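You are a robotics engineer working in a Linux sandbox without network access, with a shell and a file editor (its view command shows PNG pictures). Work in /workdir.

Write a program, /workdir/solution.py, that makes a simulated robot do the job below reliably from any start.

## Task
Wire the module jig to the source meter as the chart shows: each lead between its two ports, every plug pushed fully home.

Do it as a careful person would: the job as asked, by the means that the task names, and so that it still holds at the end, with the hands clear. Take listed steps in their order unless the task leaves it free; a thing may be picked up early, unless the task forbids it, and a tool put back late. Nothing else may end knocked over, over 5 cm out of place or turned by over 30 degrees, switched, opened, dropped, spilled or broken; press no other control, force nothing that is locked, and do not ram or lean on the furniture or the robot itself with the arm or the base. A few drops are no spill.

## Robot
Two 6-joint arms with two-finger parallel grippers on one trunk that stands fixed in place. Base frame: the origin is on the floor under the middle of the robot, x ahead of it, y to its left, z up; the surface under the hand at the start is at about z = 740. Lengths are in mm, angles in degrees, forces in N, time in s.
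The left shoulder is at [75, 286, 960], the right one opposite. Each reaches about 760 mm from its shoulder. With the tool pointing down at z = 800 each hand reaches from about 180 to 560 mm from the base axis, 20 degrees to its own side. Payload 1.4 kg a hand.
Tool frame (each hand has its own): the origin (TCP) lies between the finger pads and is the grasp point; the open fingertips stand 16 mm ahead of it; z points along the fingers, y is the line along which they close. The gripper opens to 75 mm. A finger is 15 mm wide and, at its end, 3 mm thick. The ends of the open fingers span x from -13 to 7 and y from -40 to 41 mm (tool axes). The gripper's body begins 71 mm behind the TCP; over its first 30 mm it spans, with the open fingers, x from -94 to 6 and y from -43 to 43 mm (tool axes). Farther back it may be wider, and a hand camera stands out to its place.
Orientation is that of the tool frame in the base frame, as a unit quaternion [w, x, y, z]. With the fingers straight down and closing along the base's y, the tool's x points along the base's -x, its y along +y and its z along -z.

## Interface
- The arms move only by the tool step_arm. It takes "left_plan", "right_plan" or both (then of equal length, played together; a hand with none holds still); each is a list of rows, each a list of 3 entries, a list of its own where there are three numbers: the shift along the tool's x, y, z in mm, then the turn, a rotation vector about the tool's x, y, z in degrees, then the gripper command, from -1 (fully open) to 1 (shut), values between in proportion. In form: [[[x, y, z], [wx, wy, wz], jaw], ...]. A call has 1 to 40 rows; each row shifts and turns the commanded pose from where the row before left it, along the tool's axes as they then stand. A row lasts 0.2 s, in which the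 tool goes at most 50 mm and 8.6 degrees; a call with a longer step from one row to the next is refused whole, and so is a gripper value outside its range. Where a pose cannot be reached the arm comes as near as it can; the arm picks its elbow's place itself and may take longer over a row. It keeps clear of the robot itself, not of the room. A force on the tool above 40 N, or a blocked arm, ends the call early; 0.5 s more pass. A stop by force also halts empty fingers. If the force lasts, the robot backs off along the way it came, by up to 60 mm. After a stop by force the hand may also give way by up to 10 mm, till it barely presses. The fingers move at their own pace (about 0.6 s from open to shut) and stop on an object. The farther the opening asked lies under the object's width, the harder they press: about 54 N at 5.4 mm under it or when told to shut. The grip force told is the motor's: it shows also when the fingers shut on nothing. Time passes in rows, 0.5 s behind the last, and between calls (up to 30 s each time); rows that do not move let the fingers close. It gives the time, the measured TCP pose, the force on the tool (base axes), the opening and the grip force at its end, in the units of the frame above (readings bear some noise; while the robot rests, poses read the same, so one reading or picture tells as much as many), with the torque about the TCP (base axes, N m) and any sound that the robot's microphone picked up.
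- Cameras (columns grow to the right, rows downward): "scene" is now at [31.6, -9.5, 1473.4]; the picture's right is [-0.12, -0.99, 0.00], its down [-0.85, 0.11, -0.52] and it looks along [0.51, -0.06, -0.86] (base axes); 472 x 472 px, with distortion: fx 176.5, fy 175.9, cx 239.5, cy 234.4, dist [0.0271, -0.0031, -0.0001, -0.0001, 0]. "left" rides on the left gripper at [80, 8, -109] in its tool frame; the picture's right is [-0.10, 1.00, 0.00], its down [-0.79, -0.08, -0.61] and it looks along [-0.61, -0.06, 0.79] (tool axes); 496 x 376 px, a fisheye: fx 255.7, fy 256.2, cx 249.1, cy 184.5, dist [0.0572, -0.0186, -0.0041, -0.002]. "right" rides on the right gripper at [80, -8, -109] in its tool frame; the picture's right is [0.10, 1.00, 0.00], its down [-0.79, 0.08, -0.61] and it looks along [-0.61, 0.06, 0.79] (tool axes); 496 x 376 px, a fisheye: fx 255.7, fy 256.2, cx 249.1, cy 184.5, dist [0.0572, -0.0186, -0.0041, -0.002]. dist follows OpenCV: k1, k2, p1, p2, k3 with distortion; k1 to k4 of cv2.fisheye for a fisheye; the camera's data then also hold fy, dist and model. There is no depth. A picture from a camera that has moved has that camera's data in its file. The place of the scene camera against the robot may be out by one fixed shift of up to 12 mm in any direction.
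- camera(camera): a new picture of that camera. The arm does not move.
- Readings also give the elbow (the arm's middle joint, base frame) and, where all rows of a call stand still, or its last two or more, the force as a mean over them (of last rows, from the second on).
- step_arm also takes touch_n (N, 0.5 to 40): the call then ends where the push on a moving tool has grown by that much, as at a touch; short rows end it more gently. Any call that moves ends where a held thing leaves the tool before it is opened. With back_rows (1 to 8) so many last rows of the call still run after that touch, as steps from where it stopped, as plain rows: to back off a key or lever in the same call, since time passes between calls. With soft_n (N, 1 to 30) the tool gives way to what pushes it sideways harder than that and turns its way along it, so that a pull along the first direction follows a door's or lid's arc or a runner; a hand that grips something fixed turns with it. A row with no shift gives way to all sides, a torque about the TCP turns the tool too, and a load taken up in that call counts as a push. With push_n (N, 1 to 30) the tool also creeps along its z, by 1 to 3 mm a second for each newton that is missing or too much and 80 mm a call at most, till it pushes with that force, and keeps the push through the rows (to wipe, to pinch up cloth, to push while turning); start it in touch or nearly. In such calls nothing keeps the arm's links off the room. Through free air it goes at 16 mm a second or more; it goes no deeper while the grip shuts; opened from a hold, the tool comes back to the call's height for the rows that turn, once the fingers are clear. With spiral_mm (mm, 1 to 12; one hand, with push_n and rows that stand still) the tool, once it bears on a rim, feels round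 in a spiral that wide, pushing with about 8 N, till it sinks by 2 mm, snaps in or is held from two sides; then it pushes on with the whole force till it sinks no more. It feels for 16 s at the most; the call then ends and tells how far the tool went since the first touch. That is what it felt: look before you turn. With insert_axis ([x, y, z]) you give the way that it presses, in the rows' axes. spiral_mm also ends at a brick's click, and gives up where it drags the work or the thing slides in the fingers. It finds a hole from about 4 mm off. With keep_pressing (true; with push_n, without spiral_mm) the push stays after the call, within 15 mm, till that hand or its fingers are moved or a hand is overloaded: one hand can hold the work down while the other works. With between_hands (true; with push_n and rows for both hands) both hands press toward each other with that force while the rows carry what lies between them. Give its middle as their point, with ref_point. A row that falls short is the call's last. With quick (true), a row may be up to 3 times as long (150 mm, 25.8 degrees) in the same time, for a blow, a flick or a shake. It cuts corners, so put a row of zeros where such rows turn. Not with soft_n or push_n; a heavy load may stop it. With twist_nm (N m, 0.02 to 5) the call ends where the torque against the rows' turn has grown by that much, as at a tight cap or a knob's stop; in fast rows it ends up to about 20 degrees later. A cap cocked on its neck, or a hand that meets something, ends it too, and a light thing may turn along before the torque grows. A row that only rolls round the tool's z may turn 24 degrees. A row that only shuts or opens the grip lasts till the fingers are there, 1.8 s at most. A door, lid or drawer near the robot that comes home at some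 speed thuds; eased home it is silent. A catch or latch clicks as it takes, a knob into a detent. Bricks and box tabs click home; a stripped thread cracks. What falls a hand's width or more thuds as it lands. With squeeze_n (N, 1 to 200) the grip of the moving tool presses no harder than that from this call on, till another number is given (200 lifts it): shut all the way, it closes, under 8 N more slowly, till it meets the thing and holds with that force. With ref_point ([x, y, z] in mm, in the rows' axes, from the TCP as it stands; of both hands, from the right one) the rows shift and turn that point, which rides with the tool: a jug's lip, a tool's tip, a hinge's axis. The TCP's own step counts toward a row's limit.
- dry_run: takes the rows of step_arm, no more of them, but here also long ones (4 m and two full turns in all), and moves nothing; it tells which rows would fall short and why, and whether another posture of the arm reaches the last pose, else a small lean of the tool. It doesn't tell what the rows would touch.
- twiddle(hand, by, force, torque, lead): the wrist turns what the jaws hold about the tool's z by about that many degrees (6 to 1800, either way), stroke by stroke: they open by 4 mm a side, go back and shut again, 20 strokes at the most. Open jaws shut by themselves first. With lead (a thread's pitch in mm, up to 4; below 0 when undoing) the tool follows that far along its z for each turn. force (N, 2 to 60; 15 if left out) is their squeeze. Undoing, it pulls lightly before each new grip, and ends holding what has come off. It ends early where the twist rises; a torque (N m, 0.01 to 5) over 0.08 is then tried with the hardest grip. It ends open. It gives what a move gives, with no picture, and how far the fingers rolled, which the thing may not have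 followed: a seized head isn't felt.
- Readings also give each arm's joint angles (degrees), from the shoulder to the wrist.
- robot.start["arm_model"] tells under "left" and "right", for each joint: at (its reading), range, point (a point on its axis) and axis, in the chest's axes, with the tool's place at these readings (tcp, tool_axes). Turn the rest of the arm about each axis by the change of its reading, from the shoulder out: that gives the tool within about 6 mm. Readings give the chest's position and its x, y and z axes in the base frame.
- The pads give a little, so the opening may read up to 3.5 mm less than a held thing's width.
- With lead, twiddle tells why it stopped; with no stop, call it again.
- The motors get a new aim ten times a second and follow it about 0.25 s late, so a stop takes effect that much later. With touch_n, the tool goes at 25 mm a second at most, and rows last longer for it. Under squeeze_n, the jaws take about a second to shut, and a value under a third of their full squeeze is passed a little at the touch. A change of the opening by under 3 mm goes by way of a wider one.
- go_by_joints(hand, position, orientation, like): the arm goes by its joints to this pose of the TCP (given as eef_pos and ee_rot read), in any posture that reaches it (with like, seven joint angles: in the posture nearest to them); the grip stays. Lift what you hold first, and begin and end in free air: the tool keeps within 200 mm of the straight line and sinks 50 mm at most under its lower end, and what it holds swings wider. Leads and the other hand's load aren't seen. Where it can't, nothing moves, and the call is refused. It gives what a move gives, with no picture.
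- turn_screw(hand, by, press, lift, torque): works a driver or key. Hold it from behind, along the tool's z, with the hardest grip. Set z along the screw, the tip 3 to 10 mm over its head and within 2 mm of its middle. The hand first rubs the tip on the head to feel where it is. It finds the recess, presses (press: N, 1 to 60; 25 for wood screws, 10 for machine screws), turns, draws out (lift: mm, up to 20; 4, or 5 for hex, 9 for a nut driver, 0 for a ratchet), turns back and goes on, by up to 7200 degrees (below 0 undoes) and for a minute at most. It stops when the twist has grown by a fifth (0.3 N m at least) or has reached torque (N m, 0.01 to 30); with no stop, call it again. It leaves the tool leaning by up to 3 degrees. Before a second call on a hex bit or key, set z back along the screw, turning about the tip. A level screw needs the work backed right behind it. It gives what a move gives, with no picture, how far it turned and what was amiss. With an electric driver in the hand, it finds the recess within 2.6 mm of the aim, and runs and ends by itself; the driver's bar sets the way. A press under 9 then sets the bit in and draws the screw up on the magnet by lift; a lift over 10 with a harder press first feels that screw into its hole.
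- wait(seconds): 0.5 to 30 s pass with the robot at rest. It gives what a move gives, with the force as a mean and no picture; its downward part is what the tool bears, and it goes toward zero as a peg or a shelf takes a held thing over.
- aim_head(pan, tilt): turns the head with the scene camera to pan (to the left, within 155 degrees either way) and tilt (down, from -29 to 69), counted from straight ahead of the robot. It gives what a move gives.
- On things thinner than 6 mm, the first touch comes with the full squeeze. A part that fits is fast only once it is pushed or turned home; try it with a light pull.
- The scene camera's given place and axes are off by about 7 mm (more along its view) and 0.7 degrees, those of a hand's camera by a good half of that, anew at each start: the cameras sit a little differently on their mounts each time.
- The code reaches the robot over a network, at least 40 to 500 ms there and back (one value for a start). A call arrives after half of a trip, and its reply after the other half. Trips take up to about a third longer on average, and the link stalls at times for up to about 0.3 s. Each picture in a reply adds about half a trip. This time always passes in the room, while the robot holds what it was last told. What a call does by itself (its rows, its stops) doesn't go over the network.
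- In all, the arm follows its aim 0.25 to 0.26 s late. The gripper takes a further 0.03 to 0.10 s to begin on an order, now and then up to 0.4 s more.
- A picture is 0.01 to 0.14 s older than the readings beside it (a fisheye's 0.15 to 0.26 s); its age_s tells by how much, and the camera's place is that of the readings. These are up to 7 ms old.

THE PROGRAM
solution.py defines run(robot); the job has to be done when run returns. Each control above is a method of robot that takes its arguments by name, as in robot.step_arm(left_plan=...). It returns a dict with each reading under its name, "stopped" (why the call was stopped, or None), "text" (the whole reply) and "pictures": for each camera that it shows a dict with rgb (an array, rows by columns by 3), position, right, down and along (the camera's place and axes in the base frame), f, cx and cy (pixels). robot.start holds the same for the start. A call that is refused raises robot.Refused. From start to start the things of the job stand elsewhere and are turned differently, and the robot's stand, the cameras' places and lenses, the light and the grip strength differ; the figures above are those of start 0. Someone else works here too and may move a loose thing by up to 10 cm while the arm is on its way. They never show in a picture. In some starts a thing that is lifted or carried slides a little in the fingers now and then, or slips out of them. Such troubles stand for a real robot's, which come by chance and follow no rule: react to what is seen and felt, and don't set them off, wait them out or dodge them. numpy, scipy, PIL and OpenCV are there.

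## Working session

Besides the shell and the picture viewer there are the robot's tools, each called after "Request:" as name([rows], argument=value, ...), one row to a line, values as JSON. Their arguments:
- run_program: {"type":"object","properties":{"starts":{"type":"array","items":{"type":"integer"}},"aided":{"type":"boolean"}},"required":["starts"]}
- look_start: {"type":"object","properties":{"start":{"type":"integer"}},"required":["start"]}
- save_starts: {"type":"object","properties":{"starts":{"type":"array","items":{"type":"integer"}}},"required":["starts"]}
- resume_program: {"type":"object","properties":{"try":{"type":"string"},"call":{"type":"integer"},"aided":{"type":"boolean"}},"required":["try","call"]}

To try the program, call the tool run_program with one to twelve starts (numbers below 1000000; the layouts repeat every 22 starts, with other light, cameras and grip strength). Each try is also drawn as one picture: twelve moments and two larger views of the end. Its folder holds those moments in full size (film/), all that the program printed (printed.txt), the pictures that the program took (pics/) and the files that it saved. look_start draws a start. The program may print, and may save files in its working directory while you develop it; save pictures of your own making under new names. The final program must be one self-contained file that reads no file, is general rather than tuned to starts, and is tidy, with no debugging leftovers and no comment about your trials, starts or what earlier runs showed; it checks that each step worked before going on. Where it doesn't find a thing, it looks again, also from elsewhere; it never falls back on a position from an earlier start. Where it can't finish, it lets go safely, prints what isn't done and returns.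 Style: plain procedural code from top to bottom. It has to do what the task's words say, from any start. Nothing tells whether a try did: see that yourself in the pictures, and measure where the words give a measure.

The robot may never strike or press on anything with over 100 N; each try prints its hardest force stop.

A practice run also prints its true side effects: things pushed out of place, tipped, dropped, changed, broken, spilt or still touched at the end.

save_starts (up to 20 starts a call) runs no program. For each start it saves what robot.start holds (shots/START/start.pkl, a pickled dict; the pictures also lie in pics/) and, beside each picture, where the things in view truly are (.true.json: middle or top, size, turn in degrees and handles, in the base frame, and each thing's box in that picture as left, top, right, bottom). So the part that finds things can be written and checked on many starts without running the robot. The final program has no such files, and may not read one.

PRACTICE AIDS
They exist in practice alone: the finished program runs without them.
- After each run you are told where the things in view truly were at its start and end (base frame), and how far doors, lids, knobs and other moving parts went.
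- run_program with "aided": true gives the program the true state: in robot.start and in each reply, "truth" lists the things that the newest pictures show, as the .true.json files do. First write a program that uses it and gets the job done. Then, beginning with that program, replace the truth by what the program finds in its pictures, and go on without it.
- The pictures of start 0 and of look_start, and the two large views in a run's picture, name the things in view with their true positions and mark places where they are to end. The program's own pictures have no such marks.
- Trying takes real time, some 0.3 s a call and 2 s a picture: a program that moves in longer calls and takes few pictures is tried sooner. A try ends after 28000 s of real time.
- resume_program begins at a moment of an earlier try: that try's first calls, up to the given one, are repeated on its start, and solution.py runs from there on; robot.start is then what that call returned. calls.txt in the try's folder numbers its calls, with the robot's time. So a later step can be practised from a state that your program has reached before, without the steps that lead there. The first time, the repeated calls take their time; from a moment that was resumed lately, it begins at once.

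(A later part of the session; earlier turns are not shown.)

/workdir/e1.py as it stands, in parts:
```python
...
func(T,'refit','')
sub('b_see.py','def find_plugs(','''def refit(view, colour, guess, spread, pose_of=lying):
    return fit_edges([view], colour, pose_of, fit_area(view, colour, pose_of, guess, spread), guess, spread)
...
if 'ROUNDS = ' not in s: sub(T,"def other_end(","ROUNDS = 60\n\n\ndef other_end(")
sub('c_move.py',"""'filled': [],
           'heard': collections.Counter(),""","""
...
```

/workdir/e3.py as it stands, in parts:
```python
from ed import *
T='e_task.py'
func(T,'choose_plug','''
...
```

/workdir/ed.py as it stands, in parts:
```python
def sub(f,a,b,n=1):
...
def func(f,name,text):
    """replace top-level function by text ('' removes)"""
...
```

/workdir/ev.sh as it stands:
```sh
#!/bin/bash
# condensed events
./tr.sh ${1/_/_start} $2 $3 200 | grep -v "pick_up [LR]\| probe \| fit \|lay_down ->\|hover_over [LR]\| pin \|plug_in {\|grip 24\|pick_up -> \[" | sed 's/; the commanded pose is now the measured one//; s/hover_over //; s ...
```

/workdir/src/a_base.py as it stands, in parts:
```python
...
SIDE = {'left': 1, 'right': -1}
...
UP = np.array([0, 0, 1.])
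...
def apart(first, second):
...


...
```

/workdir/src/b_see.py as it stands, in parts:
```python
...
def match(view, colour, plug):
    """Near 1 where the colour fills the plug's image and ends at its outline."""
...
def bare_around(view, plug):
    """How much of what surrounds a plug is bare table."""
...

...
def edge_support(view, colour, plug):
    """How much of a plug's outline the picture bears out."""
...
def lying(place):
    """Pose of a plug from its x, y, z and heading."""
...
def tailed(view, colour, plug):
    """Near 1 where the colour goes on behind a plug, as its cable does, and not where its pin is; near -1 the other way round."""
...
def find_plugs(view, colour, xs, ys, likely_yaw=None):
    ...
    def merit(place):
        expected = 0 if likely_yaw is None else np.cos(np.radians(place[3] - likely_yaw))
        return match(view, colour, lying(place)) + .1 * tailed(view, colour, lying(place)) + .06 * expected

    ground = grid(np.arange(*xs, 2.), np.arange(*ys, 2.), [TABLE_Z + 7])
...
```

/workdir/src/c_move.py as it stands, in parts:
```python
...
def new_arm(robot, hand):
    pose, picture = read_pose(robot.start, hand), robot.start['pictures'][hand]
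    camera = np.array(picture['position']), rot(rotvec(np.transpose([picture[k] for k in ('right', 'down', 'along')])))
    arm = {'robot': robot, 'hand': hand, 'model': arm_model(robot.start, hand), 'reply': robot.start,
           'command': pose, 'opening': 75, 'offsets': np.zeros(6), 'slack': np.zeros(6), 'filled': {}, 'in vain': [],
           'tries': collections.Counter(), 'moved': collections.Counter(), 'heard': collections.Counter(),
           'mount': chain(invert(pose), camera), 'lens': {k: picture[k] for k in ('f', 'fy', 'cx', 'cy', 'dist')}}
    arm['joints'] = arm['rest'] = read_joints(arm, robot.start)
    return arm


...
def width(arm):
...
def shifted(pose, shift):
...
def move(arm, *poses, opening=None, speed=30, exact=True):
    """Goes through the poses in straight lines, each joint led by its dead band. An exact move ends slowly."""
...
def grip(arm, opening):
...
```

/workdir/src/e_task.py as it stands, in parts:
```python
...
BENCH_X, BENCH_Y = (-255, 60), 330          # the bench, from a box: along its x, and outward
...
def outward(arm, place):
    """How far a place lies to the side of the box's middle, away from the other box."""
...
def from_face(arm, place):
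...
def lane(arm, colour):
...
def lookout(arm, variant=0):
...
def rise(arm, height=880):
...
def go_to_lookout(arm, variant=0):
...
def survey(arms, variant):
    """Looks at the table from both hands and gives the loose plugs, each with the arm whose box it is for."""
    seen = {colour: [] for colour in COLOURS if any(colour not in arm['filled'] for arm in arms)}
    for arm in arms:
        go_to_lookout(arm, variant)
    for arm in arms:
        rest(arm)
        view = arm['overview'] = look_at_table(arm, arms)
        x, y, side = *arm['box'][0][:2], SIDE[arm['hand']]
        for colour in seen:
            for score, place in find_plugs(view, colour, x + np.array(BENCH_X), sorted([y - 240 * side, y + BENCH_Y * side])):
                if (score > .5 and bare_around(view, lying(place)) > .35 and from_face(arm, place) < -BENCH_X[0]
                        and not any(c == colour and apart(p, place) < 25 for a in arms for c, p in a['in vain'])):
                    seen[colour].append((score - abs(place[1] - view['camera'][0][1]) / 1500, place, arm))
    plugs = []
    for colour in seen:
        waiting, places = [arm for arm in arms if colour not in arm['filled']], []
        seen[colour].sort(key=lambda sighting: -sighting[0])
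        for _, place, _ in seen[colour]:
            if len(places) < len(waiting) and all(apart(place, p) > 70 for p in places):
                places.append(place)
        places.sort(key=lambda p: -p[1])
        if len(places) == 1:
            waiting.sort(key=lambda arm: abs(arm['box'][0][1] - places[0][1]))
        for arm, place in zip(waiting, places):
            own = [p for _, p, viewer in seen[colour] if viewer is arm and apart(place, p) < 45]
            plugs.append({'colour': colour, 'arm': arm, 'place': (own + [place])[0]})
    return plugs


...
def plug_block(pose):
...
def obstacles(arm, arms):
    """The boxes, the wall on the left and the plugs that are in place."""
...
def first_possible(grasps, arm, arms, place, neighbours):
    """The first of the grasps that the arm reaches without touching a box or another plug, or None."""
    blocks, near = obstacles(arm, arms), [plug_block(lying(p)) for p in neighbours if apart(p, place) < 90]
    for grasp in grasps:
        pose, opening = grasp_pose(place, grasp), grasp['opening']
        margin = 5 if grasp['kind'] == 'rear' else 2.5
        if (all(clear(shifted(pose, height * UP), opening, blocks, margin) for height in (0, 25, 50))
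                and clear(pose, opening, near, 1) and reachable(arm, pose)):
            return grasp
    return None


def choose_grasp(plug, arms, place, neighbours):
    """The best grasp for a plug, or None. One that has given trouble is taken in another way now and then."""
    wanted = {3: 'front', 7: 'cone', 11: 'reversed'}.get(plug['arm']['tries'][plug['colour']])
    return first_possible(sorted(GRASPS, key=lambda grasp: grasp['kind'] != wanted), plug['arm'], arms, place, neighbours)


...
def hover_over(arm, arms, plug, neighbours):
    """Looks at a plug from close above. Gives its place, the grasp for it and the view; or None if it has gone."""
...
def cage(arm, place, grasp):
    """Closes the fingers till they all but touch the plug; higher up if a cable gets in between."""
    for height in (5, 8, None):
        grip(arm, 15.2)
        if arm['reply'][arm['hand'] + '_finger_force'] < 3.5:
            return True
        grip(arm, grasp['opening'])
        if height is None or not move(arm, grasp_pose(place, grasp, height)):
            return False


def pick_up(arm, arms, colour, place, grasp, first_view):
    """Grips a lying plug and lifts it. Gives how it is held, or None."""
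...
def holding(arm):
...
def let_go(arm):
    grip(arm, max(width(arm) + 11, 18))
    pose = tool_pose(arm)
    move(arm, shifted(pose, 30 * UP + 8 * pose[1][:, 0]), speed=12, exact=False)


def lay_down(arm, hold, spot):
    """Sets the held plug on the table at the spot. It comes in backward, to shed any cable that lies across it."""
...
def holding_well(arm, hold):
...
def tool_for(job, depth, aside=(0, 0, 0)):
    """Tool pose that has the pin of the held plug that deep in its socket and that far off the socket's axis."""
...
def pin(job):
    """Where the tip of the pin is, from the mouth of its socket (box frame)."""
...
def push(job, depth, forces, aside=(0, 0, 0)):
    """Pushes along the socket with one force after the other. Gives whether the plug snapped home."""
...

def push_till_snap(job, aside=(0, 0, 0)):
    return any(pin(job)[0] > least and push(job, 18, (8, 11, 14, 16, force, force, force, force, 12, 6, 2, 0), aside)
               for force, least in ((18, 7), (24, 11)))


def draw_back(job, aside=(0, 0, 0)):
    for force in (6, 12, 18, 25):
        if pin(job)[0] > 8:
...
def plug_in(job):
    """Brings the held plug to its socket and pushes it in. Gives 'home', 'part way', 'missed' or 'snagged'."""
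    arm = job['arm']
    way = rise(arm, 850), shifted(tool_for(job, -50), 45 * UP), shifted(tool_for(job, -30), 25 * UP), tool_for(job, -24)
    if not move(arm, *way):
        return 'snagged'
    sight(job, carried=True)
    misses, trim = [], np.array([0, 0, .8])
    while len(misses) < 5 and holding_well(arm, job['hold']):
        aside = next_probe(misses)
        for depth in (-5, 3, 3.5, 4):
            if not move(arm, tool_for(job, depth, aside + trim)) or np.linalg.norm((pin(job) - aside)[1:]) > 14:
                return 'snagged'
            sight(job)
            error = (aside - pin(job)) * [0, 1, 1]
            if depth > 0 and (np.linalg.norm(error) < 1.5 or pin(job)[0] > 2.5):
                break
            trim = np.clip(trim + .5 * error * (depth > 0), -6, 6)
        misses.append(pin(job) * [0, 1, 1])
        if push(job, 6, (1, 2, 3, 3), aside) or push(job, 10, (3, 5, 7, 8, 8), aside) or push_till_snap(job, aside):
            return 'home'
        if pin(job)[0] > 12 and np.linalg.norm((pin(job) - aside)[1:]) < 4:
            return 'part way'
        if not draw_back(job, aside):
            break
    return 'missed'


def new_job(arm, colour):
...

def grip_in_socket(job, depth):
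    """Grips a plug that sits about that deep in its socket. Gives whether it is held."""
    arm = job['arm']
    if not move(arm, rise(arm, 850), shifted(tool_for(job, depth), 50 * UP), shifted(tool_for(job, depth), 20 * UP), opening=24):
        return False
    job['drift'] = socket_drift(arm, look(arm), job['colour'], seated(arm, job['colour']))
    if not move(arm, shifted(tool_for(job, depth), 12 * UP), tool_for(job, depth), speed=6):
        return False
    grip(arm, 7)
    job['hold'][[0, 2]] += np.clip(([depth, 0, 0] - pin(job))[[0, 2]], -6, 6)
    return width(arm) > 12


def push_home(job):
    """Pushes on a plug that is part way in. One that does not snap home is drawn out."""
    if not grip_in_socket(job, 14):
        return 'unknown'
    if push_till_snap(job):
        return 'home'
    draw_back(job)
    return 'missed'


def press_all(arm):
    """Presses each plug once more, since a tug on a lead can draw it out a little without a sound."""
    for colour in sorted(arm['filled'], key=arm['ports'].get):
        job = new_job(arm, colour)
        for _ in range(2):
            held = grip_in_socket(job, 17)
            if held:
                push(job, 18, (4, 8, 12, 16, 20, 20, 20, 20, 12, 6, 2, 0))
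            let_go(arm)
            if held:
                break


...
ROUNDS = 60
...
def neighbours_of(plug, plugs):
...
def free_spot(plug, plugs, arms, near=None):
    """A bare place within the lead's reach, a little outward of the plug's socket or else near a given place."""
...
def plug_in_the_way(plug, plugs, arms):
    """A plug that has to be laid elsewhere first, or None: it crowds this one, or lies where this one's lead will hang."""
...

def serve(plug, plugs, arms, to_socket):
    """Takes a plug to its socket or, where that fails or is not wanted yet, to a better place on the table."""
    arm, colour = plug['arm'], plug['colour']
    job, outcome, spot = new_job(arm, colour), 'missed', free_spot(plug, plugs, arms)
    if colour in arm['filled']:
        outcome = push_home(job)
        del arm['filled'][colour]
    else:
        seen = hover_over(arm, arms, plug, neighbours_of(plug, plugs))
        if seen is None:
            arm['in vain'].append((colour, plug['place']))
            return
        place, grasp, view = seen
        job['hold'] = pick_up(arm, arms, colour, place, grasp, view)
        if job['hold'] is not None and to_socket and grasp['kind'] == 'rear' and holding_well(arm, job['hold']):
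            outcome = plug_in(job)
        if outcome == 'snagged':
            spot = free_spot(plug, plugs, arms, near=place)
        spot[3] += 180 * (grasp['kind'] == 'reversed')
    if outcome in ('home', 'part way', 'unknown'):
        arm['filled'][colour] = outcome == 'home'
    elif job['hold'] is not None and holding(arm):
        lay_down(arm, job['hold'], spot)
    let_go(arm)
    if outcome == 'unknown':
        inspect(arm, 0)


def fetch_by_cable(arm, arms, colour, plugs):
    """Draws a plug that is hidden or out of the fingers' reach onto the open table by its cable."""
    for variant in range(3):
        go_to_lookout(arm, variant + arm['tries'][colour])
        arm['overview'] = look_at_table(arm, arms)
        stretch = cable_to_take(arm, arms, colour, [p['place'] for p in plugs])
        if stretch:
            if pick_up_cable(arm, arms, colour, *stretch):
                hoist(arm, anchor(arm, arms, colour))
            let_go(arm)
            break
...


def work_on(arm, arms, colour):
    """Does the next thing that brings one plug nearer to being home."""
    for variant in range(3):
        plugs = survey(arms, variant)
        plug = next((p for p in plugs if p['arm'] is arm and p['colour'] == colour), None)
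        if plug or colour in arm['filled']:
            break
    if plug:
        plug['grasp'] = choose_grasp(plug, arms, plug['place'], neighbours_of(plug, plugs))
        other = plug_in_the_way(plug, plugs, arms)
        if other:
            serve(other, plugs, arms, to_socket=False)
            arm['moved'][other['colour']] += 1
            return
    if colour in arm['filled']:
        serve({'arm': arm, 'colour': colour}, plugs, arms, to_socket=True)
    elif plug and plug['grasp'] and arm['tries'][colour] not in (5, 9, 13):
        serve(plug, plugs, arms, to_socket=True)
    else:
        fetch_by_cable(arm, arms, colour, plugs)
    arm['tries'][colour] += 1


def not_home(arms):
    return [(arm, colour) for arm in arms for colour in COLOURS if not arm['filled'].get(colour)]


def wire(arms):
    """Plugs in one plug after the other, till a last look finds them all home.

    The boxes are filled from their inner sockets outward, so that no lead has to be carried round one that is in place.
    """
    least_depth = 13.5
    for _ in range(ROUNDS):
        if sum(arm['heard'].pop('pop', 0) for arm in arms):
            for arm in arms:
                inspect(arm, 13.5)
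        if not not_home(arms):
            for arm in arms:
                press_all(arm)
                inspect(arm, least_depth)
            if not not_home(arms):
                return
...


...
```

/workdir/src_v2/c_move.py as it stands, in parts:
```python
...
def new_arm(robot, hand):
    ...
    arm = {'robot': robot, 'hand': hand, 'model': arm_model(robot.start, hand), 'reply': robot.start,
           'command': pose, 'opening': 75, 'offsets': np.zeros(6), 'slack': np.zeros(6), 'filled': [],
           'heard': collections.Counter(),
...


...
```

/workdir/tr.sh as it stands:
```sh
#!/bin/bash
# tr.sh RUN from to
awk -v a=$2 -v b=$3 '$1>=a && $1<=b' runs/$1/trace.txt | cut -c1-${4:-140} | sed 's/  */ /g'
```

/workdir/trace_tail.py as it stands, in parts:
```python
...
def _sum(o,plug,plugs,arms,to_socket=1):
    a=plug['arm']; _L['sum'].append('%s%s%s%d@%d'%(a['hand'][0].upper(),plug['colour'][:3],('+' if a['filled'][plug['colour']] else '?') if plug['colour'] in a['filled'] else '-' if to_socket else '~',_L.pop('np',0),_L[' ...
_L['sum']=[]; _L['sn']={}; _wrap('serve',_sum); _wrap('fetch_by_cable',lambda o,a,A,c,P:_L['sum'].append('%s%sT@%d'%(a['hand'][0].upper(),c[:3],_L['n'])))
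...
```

```bash
cd /workdir && cat > e4.py <<'E'
from ed import *
T='e_task.py'
sub('b_see.py','''        expected = 0 if likely_yaw is None else np.cos(np.radians(place[3] - likely_yaw))
        return match(view, colour, lying(place)) + .1 * tailed(view, colour, lying(place)) + .06 * expected
''','''        plug, expected = lying(place), 0 if likely_yaw is None else np.cos(np.radians(place[3] - likely_yaw))
        return (match(view, colour, plug) + .5 * edge_support(view, colour, plug) + .08 * tailed(view, colour, plug)
                + .04 * expected)
''')
sub('c_move.py',"'filled': {}","'filled': []")
sub(T,'''                if (score > .5 and bare_around(view, lying(place)) > .35 and from_face(arm, place) < -BENCH_X[0]
                        and not any(c == colour and apart(p, place) < 25 for a in arms for c, p in a['in vain'])):
                    seen[colour].append((score - abs(place[1] - view['camera'][0][1]) / 1500, place, arm))
''','''                support = edge_support(view, colour, lying(place))
                if (score > .45 and support > .4 and bare_around(view, lying(place)) > .35 and from_face(arm, place) < 250
                        and not any(c == colour and apart(p, place) < 25 for a in arms for c, p in a['in vain'])):
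                    seen[colour].append((score + support - abs(place[1] - view['camera'][0][1]) / 1000, place, arm))
''')
func(T,'push_till_snap','''
def push_till_snap(job, aside=(0, 0, 0)):
    """Pushes harder, as long as the pin is well in and the plug still in the fingers."""
    return any(least < pin(job)[0] < 26 and holding(job['arm'])
               and push(job, 18, (8, 11, 14, 16, force, force, force, force, 12, 6, 2, 0), aside)
               for force, least in ((18, 7), (24, 11)))
''')
sub(T,"if pin(job)[0] > 12 and np","if holding(arm) and pin(job)[0] > 12 and np")
func(T,'grip_in_socket','''
def grip_in_socket(job, depth):
    """Grips a plug that sits about that deep in its socket. Gives whether there is one."""
    arm, pose = job['arm'], tool_for(job, depth)
    for ahead in (0, 3):
        goal = shifted(pose, ahead * (arm['box'][1][:, 0] - UP))
        if move(arm, rise(arm, 850), shifted(goal, 45 * UP), goal, opening=32, speed=20):
            grip(arm, 7)
            if 12 < width(arm) < 16:
                job['hold'][[0, 2]] += np.clip(([depth, 0, 0] - pin(job))[[0, 2]], -6, 6)
                return True
        let_go(arm)
    return False
''')
func(T,'push_home','''
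def push_home(job):
    """Pushes on a plug that may be part way in. Gives whether it snapped home; one that did not is drawn out."""
    if not grip_in_socket(job, 14):
        return False
    if push_till_snap(job):
        return True
    draw_back(job)
    return False
''')
func(T,'press_all','''
def press(arm, colour):
    """Presses a plug once more, since a tug on its lead can draw it out a little. Gives whether it is there and firm."""
    for _ in range(3):
        job = new_job(arm, colour)
        if not grip_in_socket(job, 17):
            return False
        push(job, 18, (4, 8, 12, 16, 20, 20, 20, 20, 12, 6, 2, 0))
        firm = holding(arm) and pin(job)[0] < 20
        let_go(arm)
        if firm:
            return True
    return False


def press_all(arm):
    arm['filled'] = [colour for colour in arm['filled'] if press(arm, colour)]
    go_to_lookout(arm)
''')
func(T,'inspect','')
sub(T,'''def serve(plug''','''def put_away(job, home, spot):
    """Lets go of a plug: in its socket if it is home, else at the spot on the table."""
    arm = job['arm']
    if home:
        arm['filled'].append(job['colour'])
    elif job['hold'] is not None and holding(arm):
        lay_down(arm, job['hold'], spot)
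    let_go(arm)


def make_room(arm, arms, place):
    """Moves the other hand aside if the place is near it."""
    for other in arms:
        if other is not arm and outward(arm, place) < -70:
            move(other, shifted(lookout(other), [0, 120 * SIDE[other['hand']], 0]), exact=False)


def serve(plug''')
func(T,'serve','''
def serve(plug, plugs, arms, to_socket):
    """Takes a plug to its socket or, where that fails or is not wanted yet, to a better place on the table."""
    arm, colour = plug['arm'], plug['colour']
    make_room(arm, arms, plug['place'])
    seen = hover_over(arm, arms, plug, neighbours_of(plug, plugs))
    if seen is None:
        arm['in vain'].append((colour, plug['place']))
        return
    (place, grasp, view), job, outcome = seen, new_job(arm, colour), 'missed'
    job['hold'] = pick_up(arm, arms, colour, place, grasp, view)
    if job['hold'] is not None and to_socket and grasp['kind'] == 'rear' and holding_well(arm, job['hold']):
        outcome = plug_in(job)
    if outcome == 'part way':
        let_go(arm)
        job = new_job(arm, colour)
        outcome = 'home' if push_home(job) else 'missed'
    spot = free_spot(plug, plugs, arms, near=place if outcome == 'snagged' else None)
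    put_away(job, outcome == 'home', spot + [0, 0, 0, 180 * (grasp['kind'] == 'reversed')])
''')
sub(T,'''        if stretch:
            if pick''','''        if stretch:
            make_room(arm, arms, stretch[0])
            if pick''')
func(T,'work_on','''
def work_on(arm, arms, colour):
    """Does the next thing that brings one plug nearer to being home."""
    for variant in range(3):
        plugs = survey(arms, variant)
        plug = next((p for p in plugs if p['arm'] is arm and p['colour'] == colour), None)
        if plug:
            break
    if plug:
        plug['grasp'] = choose_grasp(plug, arms, plug['place'], neighbours_of(plug, plugs))
        other = plug_in_the_way(plug, plugs, arms)
        if other:
            serve(other, plugs, arms, to_socket=False)
            arm['moved'][other['colour']] += 1
            return
    else:
        job = new_job(arm, colour)
        put_away(job, push_home(job), free_spot(job, plugs, arms))
    if plug and plug['grasp'] and arm['tries'][colour] not in (5, 9, 13):
        serve(plug, plugs, arms, to_socket=True)
    elif colour not in arm['filled']:
        fetch_by_cable(arm, arms, colour, plugs)
    arm['tries'][colour] += 1
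''')
sub(T,"if not arm['filled'].get(colour)]","if colour not in arm['filled']]")
func(T,'wire','''
def wire(arms):
    """Plugs in one plug after the other, till a last press finds them all home.

    The boxes are filled from their inner sockets outward, so that no lead has to be carried round one that is in place.
    """
    for _ in range(ROUNDS):
        arm, colour = min(not_home(arms), key=lambda end: lane(*end) + 50 * (end[0]['tries'][end[1]] // 7))
        work_on(arm, arms, colour)
        if sum(arm['heard'].pop('pop', 0) for arm in arms) or not not_home(arms):
            for arm in arms:
                press_all(arm)
        if not not_home(arms):
            return
''')
sub(T,'''    blocks, near = obstacles(arm, arms), [plug_block(lying(p)) for p in neighbours if apart(p, place) < 90]
''','''    if outward(arm, place) < -240:
        return None
    blocks, near = obstacles(arm, arms), [plug_block(lying(p)) for p in neighbours if apart(p, place) < 90]
''')
sub(T,"_finger_force'] < 3.5","_finger_force'] < 5")
sub(T,"{3: 'front', 7: 'cone', 11: 'reversed'}","{4: 'front', 8: 'cone', 12: 'reversed'}")
sub(T,"not in (5, 9, 13)","not in (6, 10, 14)")
sub(T,"// 7))","// 8))")
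sub(T,"    grip(arm, max(width(arm) + 11, 18))","    grip(arm, float(np.clip(width(arm) + 11, 18, 32)))")
E
python e4.py && sed -i "s/('+' if a\['filled'\]\[plug\['colour'\]\] else '?')/'+'/" trace_tail.py && sed -i '/^def _tugtest/,$d' trace_tail.py && python build.py "ROUNDS=26" && python -c "import prog"
```

```text
(no output)
```

Request:
run_program(starts=[18,23,24,25,27,28,32,34,36,41], aided=true)

```text
start 18: the program ran to its end; ended at 1039 s after 531 calls; force stops 0; side effects: none; picture: runs/021_start18/film.png
truly, at the start (base frame, mm): red lead middle [456.0, -147.0, 743.0]; red plug middle [432.0, 112.0, 747.0], turned -89.0 degrees; red plug middle [480.0, -406.0, 747.0], turned 95.0 degrees; yellow lead middle [298.0, 40.0, 743.0]; yellow plug middle [306.0, 300.0, 747.0], turned -92.0 degrees; yellow plug middle [289.0, -220.0, 747.0], turned 88.0 degrees; blue lead middle [411.0, 59.0, 743.0]; blue plug middle [413.0, 319.0, 747.0], turned -89.0 degrees; blue plug middle [409.0, -201.0, 747.0], turned 91.0 degrees; black lead middle [303.0, -108.0, 743.0]; black plug middle [315.0, 151.0, 747.0], turned -95.0 degrees; black plug middle [289.0, -368.0, 747.0], turned 82.0 degrees; green lead middle [356.0, -43.0, 743.0]; green plug middle [354.0, 217.0, 747.0], turned -91.0 degrees; green plug middle [357.0, -303.0, 747.0], turned 90.0 degrees
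truly, at the end (base frame, mm): red lead middle [391.0, -10.0, 766.0]; red plug middle [475.0, 183.0, 796.0], turned -92.0 degrees; red plug middle [475.0, -197.0, 796.0], turned -171.0 degrees; yellow lead middle [361.0, -7.0, 765.0]; yellow plug middle [475.0, 143.0, 796.0], turned -54.0 degrees; yellow plug middle [475.0, -157.0, 796.0], turned 108.0 degrees; blue lead middle [393.0, -87.0, 763.0]; blue plug middle [475.0, 103.0, 796.0], turned 37.0 degrees; blue plug middle [475.0, -277.0, 796.0], turned -120.0 degrees; black lead middle [385.0, -126.0, 776.0]; black plug middle [475.0, 63.0, 796.0], turned 46.0 degrees; black plug middle [475.0, -317.0, 796.0], turned -97.0 degrees; green lead middle [359.0, -95.0, 762.0]; green plug middle [475.0, 23.0, 796.0], turned -86.0 degrees; green plug middle [475.0, -237.0, 796.0], turned 120.0 degrees
Rblu~0@62 Ryel+1@89 Lgre+1@120 Lbla-5@194 Lbla+1@225 Rred+1@252 Rgre+1@283 Lred~0@304 Lblu+1@333 Lyel+1@364 Rblu+1@395 Lred+3@447 Rbla+1@476 t=1039 cpu=51 OUT:

start 23: the program ran to its end; ended at 913 s after 491 calls; force stops 0; side effects: none; picture: runs/021_start23/film.png
truly, at the start (base frame, mm): red lead middle [362.0, -30.0, 743.0]; red plug middle [362.0, 230.0, 747.0], turned -91.0 degrees; red plug middle [359.0, -290.0, 747.0], turned 88.0 degrees; yellow lead middle [280.0, 49.0, 743.0]; yellow plug middle [287.0, 309.0, 747.0], turned -93.0 degrees; yellow plug middle [271.0, -211.0, 747.0], turned 86.0 degrees; blue lead middle [419.0, 93.0, 743.0]; blue plug middle [430.0, 352.0, 747.0], turned -92.0 degrees; blue plug middle [406.0, -167.0, 747.0], turned 88.0 degrees; black lead middle [400.0, -5.0, 743.0]; black plug middle [379.0, 252.0, 747.0], turned -72.0 degrees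; black plug middle [392.0, -265.0, 747.0], turned 88.0 degrees; green lead middle [343.0, 98.0, 743.0]; green plug middle [347.0, 358.0, 747.0], turned -92.0 degrees; green plug middle [339.0, -162.0, 747.0], turned 89.0 degrees
truly, at the end (base frame, mm): red lead middle [384.0, 88.0, 777.0]; red plug middle [475.0, 283.0, 796.0], turned 142.0 degrees; red plug middle [475.0, -97.0, 796.0], turned -103.0 degrees; yellow lead middle [363.0, 99.0, 764.0]; yellow plug middle [475.0, 243.0, 796.0], turned 104.0 degrees; yellow plug middle [475.0, -57.0, 796.0], turned -102.0 degrees; blue lead middle [394.0, 13.0, 762.0]; blue plug middle [475.0, 203.0, 796.0], turned -132.0 degrees; blue plug middle [475.0, -177.0, 796.0], turned -100.0 degrees; black lead middle [392.0, -26.0, 764.0]; black plug middle [475.0, 163.0, 796.0], turned 126.0 degrees; black plug middle [475.0, -217.0, 796.0], turned -104.0 degrees; green lead middle [370.0, 18.0, 770.0]; green plug middle [475.0, 123.0, 796.0], turned -107.0 degrees; green plug middle [475.0, -137.0, 796.0], turned -101.0 degrees
Ryel+3@96 Lgre+1@127 Rred+1@158 Lbla-0@177 Lbla-0@196 Lbla-0@215 Lbla+1@242 Rblu~0@261 Rgre+1@288 Lblu+1@315 Rblu+1@342 Lyel+1@371 Rbla+1@398 Lred+2@436 t=913 cpu=57 OUT:

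start 24: the program ran to its end; ended at 869 s after 426 calls; force stops 0; side effects: none; picture: runs/021_start24/film.png
truly, at the start (base frame, mm): red lead middle [485.0, 42.0, 743.0]; red plug middle [485.0, 302.0, 747.0], turned -79.0 degrees; red plug middle [482.0, -218.0, 747.0], turned 88.0 degrees; yellow lead middle [322.0, 22.0, 743.0]; yellow plug middle [319.0, 282.0, 747.0], turned -90.0 degrees; yellow plug middle [325.0, -238.0, 747.0], turned 88.0 degrees; blue lead middle [473.0, -39.0, 743.0]; blue plug middle [476.0, 221.0, 747.0], turned -89.0 degrees; blue plug middle [471.0, -299.0, 747.0], turned 90.0 degrees; black lead middle [379.0, -108.0, 743.0]; black plug middle [378.0, 152.0, 747.0], turned -91.0 degrees; black plug middle [381.0, -368.0, 747.0], turned 89.0 degrees; green lead middle [393.0, 87.0, 743.0]; green plug middle [393.0, 347.0, 747.0], turned -91.0 degrees; green plug middle [392.0, -173.0, 747.0], turned 90.0 degrees
truly, at the end (base frame, mm): red lead middle [445.0, 43.0, 762.0]; red plug middle [525.0, 233.0, 796.0], turned 73.0 degrees; red plug middle [525.0, -147.0, 796.0], turned 6.0 degrees; yellow lead middle [410.0, 42.0, 766.0]; yellow plug middle [525.0, 193.0, 796.0], turned 65.0 degrees; yellow plug middle [525.0, -107.0, 796.0], turned 100.0 degrees; blue lead middle [443.0, -37.0, 763.0]; blue plug middle [525.0, 153.0, 796.0], turned 70.0 degrees; blue plug middle [525.0, -227.0, 796.0], turned 150.0 degrees; black lead middle [436.0, -76.0, 775.0]; black plug middle [525.0, 113.0, 796.0], turned -15.0 degrees; black plug middle [525.0, -267.0, 796.0], turned -142.0 degrees; green lead middle [413.0, -36.0, 761.0]; green plug middle [525.0, 73.0, 796.0], turned -96.0 degrees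; green plug middle [525.0, -187.0, 796.0], turned -133.0 degrees
Lgre+1@72 Ryel+2@108 Rred-0@127 Rred+1@154 Lbla+1@185 Rgre+1@212 Lblu-0@234 Lblu+1@261 Lyel+1@288 Rblu+1@315 Lred+1@342 Rbla+1@371 t=868 cpu=41 OUT:

start 25: the program ran to its end; ended at 923 s after 485 calls; force stops 0; side effects: none; picture: runs/021_start25/film.png
truly, at the start (base frame, mm): red lead middle [370.0, -94.0, 743.0]; red plug middle [359.0, 166.0, 747.0], turned -77.0 degrees; red plug middle [380.0, -353.0, 747.0], turned 91.0 degrees; yellow lead middle [282.0, -17.0, 743.0]; yellow plug middle [282.0, 243.0, 747.0], turned -91.0 degrees; yellow plug middle [281.0, -277.0, 747.0], turned 88.0 degrees; blue lead middle [402.0, 111.0, 743.0]; blue plug middle [401.0, 367.0, 747.0], turned -156.0 degrees; blue plug middle [390.0, -146.0, 747.0], turned 85.0 degrees; black lead middle [419.0, -10.0, 743.0]; black plug middle [438.0, 250.0, 747.0], turned -92.0 degrees; black plug middle [398.0, -269.0, 747.0], turned 85.0 degrees; green lead middle [404.0, 131.0, 744.0]; green plug middle [449.0, 386.0, 747.0], turned -120.0 degrees; green plug middle [338.0, -119.0, 747.0], turned -119.0 degrees
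truly, at the end (base frame, mm): red lead middle [391.0, 39.0, 768.0]; red plug middle [475.0, 232.0, 796.0], turned -89.0 degrees; red plug middle [475.0, -147.0, 796.0], turned 109.0 degrees; yellow lead middle [360.0, 41.0, 767.0]; yellow plug middle [475.0, 193.0, 796.0], turned -88.0 degrees; yellow plug middle [475.0, -107.0, 796.0], turned 103.0 degrees; blue lead middle [390.0, -37.0, 766.0]; blue plug middle [475.0, 153.0, 796.0], turned -96.0 degrees; blue plug middle [475.0, -227.0, 796.0], turned 97.0 degrees; black lead middle [393.0, -77.0, 763.0]; black plug middle [475.0, 113.0, 796.0], turned -97.0 degrees; black plug middle [475.0, -267.0, 796.0], turned 79.0 degrees; green lead middle [353.0, -58.0, 764.0]; green plug middle [475.0, 73.0, 796.0], turned -96.0 degrees; green plug middle [475.0, -187.0, 796.0], turned 93.0 degrees
Rgre~0@64 Rblu~0@88 Ryel+1@119 Lgre+1@146 Rred+1@177 Lbla+1@204 Rgre+1@235 Lred~0@256 Lblu+1@287 Lyel+1@314 Rbla~0@335 Rblu+1@362 Lred+3@403 Rbla+1@430 t=923 cpu=67 OUT:

start 27: the program ran to its end; ended at 929 s after 458 calls; force stops 0; side effects: none; picture: runs/021_start27/film.png
truly, at the start (base frame, mm): red lead middle [417.0, -99.0, 743.0]; red plug middle [422.0, 161.0, 747.0], turned -95.0 degrees; red plug middle [412.0, -359.0, 747.0], turned 88.0 degrees; yellow lead middle [345.0, 40.0, 743.0]; yellow plug middle [346.0, 300.0, 747.0], turned -91.0 degrees; yellow plug middle [342.0, -220.0, 747.0], turned 89.0 degrees; blue lead middle [465.0, 85.0, 743.0]; blue plug middle [432.0, 343.0, 747.0], turned -81.0 degrees; blue plug middle [498.0, -173.0, 747.0], turned 99.0 degrees; black lead middle [354.0, -57.0, 743.0]; black plug middle [356.0, 203.0, 747.0], turned -91.0 degrees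; black plug middle [348.0, -316.0, 747.0], turned 85.0 degrees; green lead middle [396.0, 8.0, 743.0]; green plug middle [388.0, 268.0, 747.0], turned -90.0 degrees; green plug middle [403.0, -252.0, 747.0], turned 92.0 degrees
truly, at the end (base frame, mm): red lead middle [442.0, 42.0, 764.0]; red plug middle [525.0, 233.0, 796.0], turned -105.0 degrees; red plug middle [525.0, -147.0, 796.0], turned -105.0 degrees; yellow lead middle [410.0, 40.0, 767.0]; yellow plug middle [525.0, 193.0, 796.0], turned -93.0 degrees; yellow plug middle [525.0, -107.0, 796.0], turned -96.0 degrees; blue lead middle [444.0, -37.0, 763.0]; blue plug middle [525.0, 153.0, 796.0], turned -108.0 degrees; blue plug middle [525.0, -227.0, 796.0], turned -95.0 degrees; black lead middle [441.0, -77.0, 765.0]; black plug middle [525.0, 113.0, 796.0], turned 164.0 degrees; black plug middle [525.0, -267.0, 796.0], turned -96.0 degrees; green lead middle [404.0, -54.0, 764.0]; green plug middle [525.0, 73.0, 796.0], turned -102.0 degrees; green plug middle [525.0, -187.0, 796.0], turned -91.0 degrees
Lgre+1@70 Ryel+2@110 Lred~0@129 Lbla+4@183 Rblu~0@202 Rred+1@233 Rgre+1@260 Lblu+1@287 Lyel+1@318 Rblu+1@345 Rbla+1@374 Lred+1@403 t=928 cpu=45 OUT:

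start 28: the program ran to its end; ended at 970 s after 436 calls; force stops 0; side effects: none; picture: runs/021_start28/film.png
truly, at the start (base frame, mm): red lead middle [432.0, -148.0, 743.0]; red plug middle [449.0, 111.0, 747.0], turned -95.0 degrees; red plug middle [415.0, -408.0, 747.0], turned 84.0 degrees; yellow lead middle [278.0, -78.0, 743.0]; yellow plug middle [283.0, 182.0, 747.0], turned -92.0 degrees; yellow plug middle [271.0, -338.0, 747.0], turned 86.0 degrees; blue lead middle [374.0, 31.0, 744.0]; blue plug middle [353.0, 285.0, 747.0], turned -23.0 degrees; blue plug middle [440.0, -217.0, 749.0], turned 8.0 degrees; black lead middle [329.0, -157.0, 743.0]; black plug middle [329.0, 103.0, 747.0], turned -91.0 degrees; black plug middle [330.0, -417.0, 747.0], turned 90.0 degrees; green lead middle [394.0, -56.0, 743.0]; green plug middle [427.0, 200.0, 747.0], turned -47.0 degrees; green plug middle [352.0, -312.0, 747.0], turned 54.0 degrees
truly, at the end (base frame, mm): red lead middle [393.0, -6.0, 763.0]; red plug middle [475.0, 183.0, 796.0], turned -116.0 degrees; red plug middle [475.0, -197.0, 796.0], turned 142.0 degrees; yellow lead middle [361.0, -8.0, 764.0]; yellow plug middle [475.0, 143.0, 796.0], turned -105.0 degrees; yellow plug middle [475.0, -157.0, 796.0], turned 106.0 degrees; blue lead middle [388.0, -89.0, 767.0]; blue plug middle [475.0, 103.0, 796.0], turned -145.0 degrees; blue plug middle [475.0, -277.0, 796.0], turned 124.0 degrees; black lead middle [385.0, -126.0, 774.0]; black plug middle [475.0, 63.0, 796.0], turned -117.0 degrees; black plug middle [475.0, -317.0, 796.0], turned -124.0 degrees; green lead middle [374.0, -105.0, 760.0]; green plug middle [475.0, 23.0, 796.0], turned -105.0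 degrees; green plug middle [475.0, -237.0, 796.0], turned 105.0 degrees
Lgre+1@72 Ryel+1@105 Rblu~0@124 Rred+1@151 Lred~0@172 Lbla+1@203 Rgre+1@232 Lblu+1@263 Rblu+1@294 Lyel+1@321 Lred+1@350 Rbla+1@381 t=969 cpu=60 OUT:

start 32: the program ran to its end; ended at 1102 s after 478 calls; force stops 0; side effects: none; picture: runs/021_start32/film.png
truly, at the start (base frame, mm): red lead middle [393.0, -169.0, 743.0]; red plug middle [365.0, 89.0, 747.0], turned -78.0 degrees; red plug middle [436.0, -425.0, 747.0], turned 118.0 degrees; yellow lead middle [289.0, 4.0, 743.0]; yellow plug middle [291.0, 264.0, 747.0], turned -91.0 degrees; yellow plug middle [286.0, -256.0, 747.0], turned 87.0 degrees; blue lead middle [441.0, 20.0, 743.0]; blue plug middle [460.0, 279.0, 747.0], turned -164.0 degrees; blue plug middle [378.0, -227.0, 749.0], turned 154.0 degrees; black lead middle [353.0, -141.0, 743.0]; black plug middle [326.0, 117.0, 747.0], turned -85.0 degrees; black plug middle [380.0, -400.0, 747.0], turned 95.0 degrees; green lead middle [407.0, -67.0, 743.0]; green plug middle [373.0, 190.0, 747.0], turned -80.0 degrees; green plug middle [437.0, -325.0, 747.0], turned 99.0 degrees
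truly, at the end (base frame, mm): red lead middle [396.0, -15.0, 764.0]; red plug middle [475.0, 183.0, 796.0], turned 90.0 degrees; red plug middle [475.0, -197.0, 796.0], turned -94.0 degrees; yellow lead middle [360.0, -9.0, 766.0]; yellow plug middle [475.0, 143.0, 796.0], turned 93.0 degrees; yellow plug middle [475.0, -157.0, 796.0], turned -87.0 degrees; blue lead middle [390.0, -87.0, 768.0]; blue plug middle [475.0, 103.0, 796.0], turned 98.0 degrees; blue plug middle [475.0, -277.0, 796.0], turned -90.0 degrees; black lead middle [387.0, -126.0, 771.0]; black plug middle [475.0, 63.0, 796.0], turned 147.0 degrees; black plug middle [475.0, -317.0, 796.0], turned -90.0 degrees; green lead middle [372.0, -76.0, 762.0]; green plug middle [475.0, 23.0, 796.0], turned 150.0 degrees; green plug middle [475.0, -237.0, 796.0], turned -84.0 degrees
Ryel+1@72 Lgre+2@110 Lbla+4@171 Rblu~0@192 Rred+1@219 Rgre+1@250 Lred~0@271 Lblu+1@300 Lyel+1@327 Rblu+1@356 Lred+1@385 Rbla+2@423 t=1100 cpu=56 OUT:

start 34: the program ran to its end; ended at 857 s after 442 calls; force stops 0; side effects: none; picture: runs/021_start34/film.png
truly, at the start (base frame, mm): red lead middle [500.0, -86.0, 743.0]; red plug middle [476.0, 173.0, 747.0], turned -89.0 degrees; red plug middle [523.0, -345.0, 747.0], turned 95.0 degrees; yellow lead middle [333.0, 167.0, 743.0]; yellow plug middle [326.0, 427.0, 747.0], turned -90.0 degrees; yellow plug middle [339.0, -93.0, 747.0], turned 89.0 degrees; blue lead middle [439.0, 55.0, 743.0]; blue plug middle [455.0, 310.0, 747.0], turned -76.0 degrees; blue plug middle [444.0, -200.0, 747.0], turned 130.0 degrees; black lead middle [352.0, 34.0, 743.0]; black plug middle [355.0, 294.0, 747.0], turned -92.0 degrees; black plug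 middle [349.0, -225.0, 747.0], turned 89.0 degrees; green lead middle [447.0, 89.0, 743.0]; green plug middle [407.0, 346.0, 747.0], turned -80.0 degrees; green plug middle [487.0, -168.0, 747.0], turned 101.0 degrees
truly, at the end (base frame, mm): red lead middle [447.0, 86.0, 766.0]; red plug middle [525.0, 283.0, 796.0], turned 90.0 degrees; red plug middle [525.0, -97.0, 796.0], turned -88.0 degrees; yellow lead middle [411.0, 93.0, 764.0]; yellow plug middle [525.0, 243.0, 796.0], turned 95.0 degrees; yellow plug middle [525.0, -57.0, 796.0], turned 92.0 degrees; blue lead middle [445.0, 15.0, 768.0]; blue plug middle [525.0, 203.0, 796.0], turned 139.0 degrees; blue plug middle [525.0, -177.0, 796.0], turned -91.0 degrees; black lead middle [436.0, -24.0, 769.0]; black plug middle [525.0, 163.0, 796.0], turned 109.0 degrees; black plug middle [525.0, -217.0, 796.0], turned -116.0 degrees; green lead middle [422.0, 1.0, 763.0]; green plug middle [525.0, 123.0, 796.0], turned -129.0 degrees; green plug middle [525.0, -137.0, 796.0], turned -89.0 degrees
Ryel+1@74 Lgre+1@101 Rred+1@130 Lred~0@151 Lbla+1@180 Rgre-0@200 Rgre+1@229 Lblu+1@258 Lyel+2@292 Rblu+1@319 Lred+2@357 Rbla+1@387 t=856 cpu=44 OUT:

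start 36: the program ran to its end; ended at 1037 s after 480 calls; force stops 0; side effects: none; picture: runs/021_start36/film.png
truly, at the start (base frame, mm): red lead middle [438.0, -150.0, 743.0]; red plug middle [428.0, 109.0, 747.0], turned -92.0 degrees; red plug middle [447.0, -410.0, 747.0], turned 92.0 degrees; yellow lead middle [337.0, -97.0, 743.0]; yellow plug middle [334.0, 163.0, 747.0], turned -90.0 degrees; yellow plug middle [339.0, -357.0, 747.0], turned 88.0 degrees; blue lead middle [493.0, 29.0, 743.0]; blue plug middle [525.0, 287.0, 747.0], turned -95.0 degrees; blue plug middle [463.0, -230.0, 747.0], turned 84.0 degrees; black lead middle [368.0, -92.0, 743.0]; black plug middle [368.0, 168.0, 747.0], turned -93.0 degrees; black plug middle [368.0, -352.0, 747.0], turned 89.0 degrees; green lead middle [506.0, -87.0, 743.0]; green plug middle [498.0, 173.0, 747.0], turned 97.0 degrees; green plug middle [511.0, -347.0, 747.0], turned 95.0 degrees
truly, at the end (base frame, mm): red lead middle [445.0, -14.0, 765.0]; red plug middle [525.0, 183.0, 796.0], turned 90.0 degrees; red plug middle [525.0, -197.0, 796.0], turned -98.0 degrees; yellow lead middle [412.0, -7.0, 764.0]; yellow plug middle [525.0, 143.0, 796.0], turned 95.0 degrees; yellow plug middle [525.0, -157.0, 796.0], turned -170.0 degrees; blue lead middle [439.0, -88.0, 768.0]; blue plug middle [525.0, 103.0, 796.0], turned 93.0 degrees; blue plug middle [525.0, -277.0, 796.0], turned -95.0 degrees; black lead middle [438.0, -126.0, 768.0]; black plug middle [525.0, 63.0, 796.0], turned 111.0 degrees; black plug middle [525.0, -317.0, 796.0], turned -91.0 degrees; green lead middle [426.0, -107.0, 763.0]; green plug middle [525.0, 23.0, 796.0], turned -87.0 degrees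; green plug middle [525.0, -237.0, 796.0], turned 117.0 degrees
Lgre+1@70 Ryel+2@110 Lbla+1@137 Rblu~0@156 Rred+2@190 Lred~0@209 Lblu+1@237 Rgre+2@276 Lyel+2@317 Rblu+3@358 Lred+2@398 Rbla+1@425 t=1036 cpu=51 OUT:

start 41: the program ran to its end; ended at 842 s after 426 calls; force stops 0; side effects: none; picture: runs/021_start41/film.png
truly, at the start (base frame, mm): red lead middle [470.0, -118.0, 743.0]; red plug middle [425.0, 137.0, 747.0], turned 101.0 degrees; red plug middle [525.0, -372.0, 747.0], turned 116.0 degrees; yellow lead middle [451.0, 105.0, 744.0]; yellow plug middle [406.0, 361.0, 747.0], turned -75.0 degrees; yellow plug middle [520.0, -145.0, 747.0], turned -69.0 degrees; blue lead middle [440.0, -18.0, 743.0]; blue plug middle [437.0, 241.0, 747.0], turned 88.0 degrees; blue plug middle [448.0, -278.0, 747.0], turned 62.0 degrees; black lead middle [464.0, -143.0, 743.0]; black plug middle [475.0, 116.0, 747.0], turned -48.0 degrees; black plug middle [458.0, -403.0, 747.0], turned 45.0 degrees; green lead middle [498.0, -20.0, 743.0]; green plug middle [501.0, 240.0, 747.0], turned -91.0 degrees; green plug middle [494.0, -280.0, 747.0], turned -98.0 degrees
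truly, at the end (base frame, mm): red lead middle [439.0, 39.0, 765.0]; red plug middle [525.0, 233.0, 796.0], turned -83.0 degrees; red plug middle [525.0, -147.0, 796.0], turned -61.0 degrees; yellow lead middle [424.0, 59.0, 762.0]; yellow plug middle [525.0, 193.0, 796.0], turned -96.0 degrees; yellow plug middle [525.0, -107.0, 796.0], turned 130.0 degrees; blue lead middle [438.0, -36.0, 765.0]; blue plug middle [525.0, 153.0, 796.0], turned -94.0 degrees; blue plug middle [525.0, -227.0, 796.0], turned -88.0 degrees; black lead middle [441.0, -77.0, 766.0]; black plug middle [525.0, 113.0, 796.0], turned -94.0 degrees; black plug middle [525.0, -267.0, 796.0], turned -90.0 degrees; green lead middle [423.0, -61.0, 764.0]; green plug middle [525.0, 73.0, 796.0], turned -90.0 degrees; green plug middle [525.0, -188.0, 796.0], turned -86.0 degrees
Lbla~0@62 Lgre+2@96 Ryel+1@123 Lred~0@144 Lbla+2@180 Rred+1@209 Lblu+1@236 Rgre+1@263 Lyel+1@290 Rblu+1@317 Rbla+1@344 Lred+1@371 t=841 cpu=54 OUT:
```

```bash
cd /workdir && cp -r src src_v4; grep '!!' runs/021_*/trace.txt | grep -v "heard: snap" | sed 's/; the commanded pose is now the measured one//; s/trace.txt//' | cut -c10-130; ./tr.sh 021_start23 166 216 | grep "hold\|grip\|pick_up ->\|hover_over ->"; ./ev.sh 021_24 116 127 | grep -v survey; ./ev.sh 021_24 220 234 | grep -v survey; ./ev.sh 021_34 188 200 | grep -v survey
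```

```text
start28/:166  !! stopped in row 5 (left hand): the held thing left the tool []
start36/:222  !! stopped in row 4 (left hand): the held thing left the tool []
start36/:250  !! stopped in row 4 (right hand): the held thing left the tool []
166 hover_over -> ([370.7 250.4 747.0 464.1] {-20 32 30 7 rear 2 31.00 95.00} #166)
171 grip 15.20 15.40 1.50
174 grip 7 6.30 0.40
175 pick_up -> None
176 grip 18.00 18.20 0.10
185 hover_over -> ([361.2 251.7 747.0 458.5] {-20 32 30 7 rear 2 31.00 95.00} #185)
190 grip 15.20 15.40 2.10
193 grip 7 6.30 0.50
194 pick_up -> None
195 grip 18.00 18.20 0.10
204 hover_over -> ([349.9 253.3 747.0 456.6] {-20 32 30 7 rear 2 31.00 95.00} #204)
209 grip 15.20 15.00 0.40
212 grip 7 5.90 0.20
213 pick_up -> None
214 grip 18.00 18.20 0.10
116 -> ([484.1 -214.4 747.2 268.3] {0 26 0 7 rear -9.00 26.00 7.80} #116)
121 grip 15.20 16.00 3.80
122 grip 7 13.90 38.60
124 hold [19.0 0.0 4.5 26.9] 0.39 [477.0 -221.0 774.0 -90.0 87.0]
124 lay_down R [19.0 0.0 4.5 26.9] [428.6 -205.8 746.6 -80.0] t=243
220 -> ([472.3 214.3 747.0 90.1] {-10 32 0 7 rear -9.00 28.50 10.00} #220)
225 grip 15.20 16.40 6.10
226 grip 28.50 28.40 0.10
228 grip 15.20 15.50 0.90
229 grip 7 13.50 44.10
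231 hold [20.3 -0.6 -1.5 29.7] 0.87 [479.0 224.0 776.0 84.5 94.0]
231 lay_down L [20.3 -0.6 -1.5 29.7] [417.4 210.6 746.6 80.0] t=450
188 -> ([442.2 -79.4 747.0 222.0] {180 32 0 7 reversed -2 22.00 120.00} #188)
195 grip 15.20 15.80 1.40
196 grip 7 14.00 32.30
197 lay_down R [0.4 0.0 1.9 31.9] [383.1 -246.6 746.9 100.0] t=372
```

```bash
cd /workdir && cat > t37.py <<'E'
import re,glob,numpy as np
# per plug_in: colour, hold at lift, tilt at lift, tilt at socket, first-contact true y/z error, probes
for f in sorted(glob.glob('runs/02[01]_start*/trace.txt')):
    s=open(f).read()
    for m in re.finditer(r'(\d+) +hold \[([^]]*)\] (\S+) \[([^]]*)\]\n.*\n\d+ plug_in \{(\w) (\w+)((?:.*\n)*?)\d+ plug_in -> (\w+)',s):
        P=re.findall(r'pin \[([^]]*)\] hold \[([^]]*)\] drift \[([^]]*)\] \[([^]]*)\]',m[7]); n=m[7].count('probe')
        if not P: continue
        T=np.array([p[3].split() for p in P],float); h=np.array(m[2].split(),float)
        if n>2 or abs(T[0,4]-89.5)>3.5: print(f[5:16],m[1],m[5],m[6],'hold',h,m[3],'tilt lift',m[4].split()[4],'socket',T[0,4],T[-1,4],'probes',n,m[8],'pinz-true',(np.array([p[0].split()[2] for p in P],float)-(T[:,2]-796))[:3].round(1))
E
python t37.py
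```

```text
020_start0/ 368 R black hold [ 7.4  0.1  3.6 32.7] 0.87 tilt lift 90.0 socket 91.0 89.0 probes 3 home pinz-true [0.3 1.  0.3]
020_start13 394 R black hold [11.2  0.4  5.  26.3] 0.90 tilt lift 90.0 socket 90.0 88.0 probes 3 home pinz-true [0.5 0.4 0.2]
020_start19 261 L blue hold [15.4  0.3 -1.  21.7] 0.71 tilt lift 90.0 socket 79.0 78.0 probes 5 missed pinz-true [-0.2  0.4 -0.8]
021_start18 138 L black hold [ 6.8 -0.6  2.5 22.9] 0.85 tilt lift 91.0 socket 82.0 86.0 probes 5 missed pinz-true [-5.2 -5.8 -6.7]
021_start18 411 L red hold [ 6.3  0.1  4.7 31.3] 0.91 tilt lift 90.0 socket 96.0 93.0 probes 3 home pinz-true [-0.6  0.4 -0.2]
021_start23 61 R yellow hold [ 6.8 -0.2  4.3 30.5] 0.88 tilt lift 90.0 socket 90.0 90.0 probes 3 home pinz-true [0.2 0.8 0.2]
021_start25 378 L red hold [11.9  0.2  3.  30.2] 0.55 tilt lift 90.0 socket 88.0 88.0 probes 3 home pinz-true [-0.9 -1.7 -1.6]
021_start27 145 L black hold [17.8 -0.3  4.1 30. ] 0.91 tilt lift 90.0 socket 88.0 88.0 probes 4 home pinz-true [-3.3 -3.6 -3.2]
021_start32 128 L black hold [ 7.3 -0.6 -0.4 22.2] 0.89 tilt lift 91.0 socket 88.0 89.0 probes 4 home pinz-true [-2.6 -3.2 -3.5]
021_start34 375 R black hold [ 7.4 -0.5  2.5 31.7] 0.81 tilt lift 90.0 socket 94.0 94.0 probes 1 home pinz-true [-1.2 -0.6 -1.3]
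021_start36 333 R blue hold [10.7  0.4  3.  31.1] 0.80 tilt lift 90.0 socket 89.0 88.0 probes 3 home pinz-true [-0.1 -0.5 -0.6]
```

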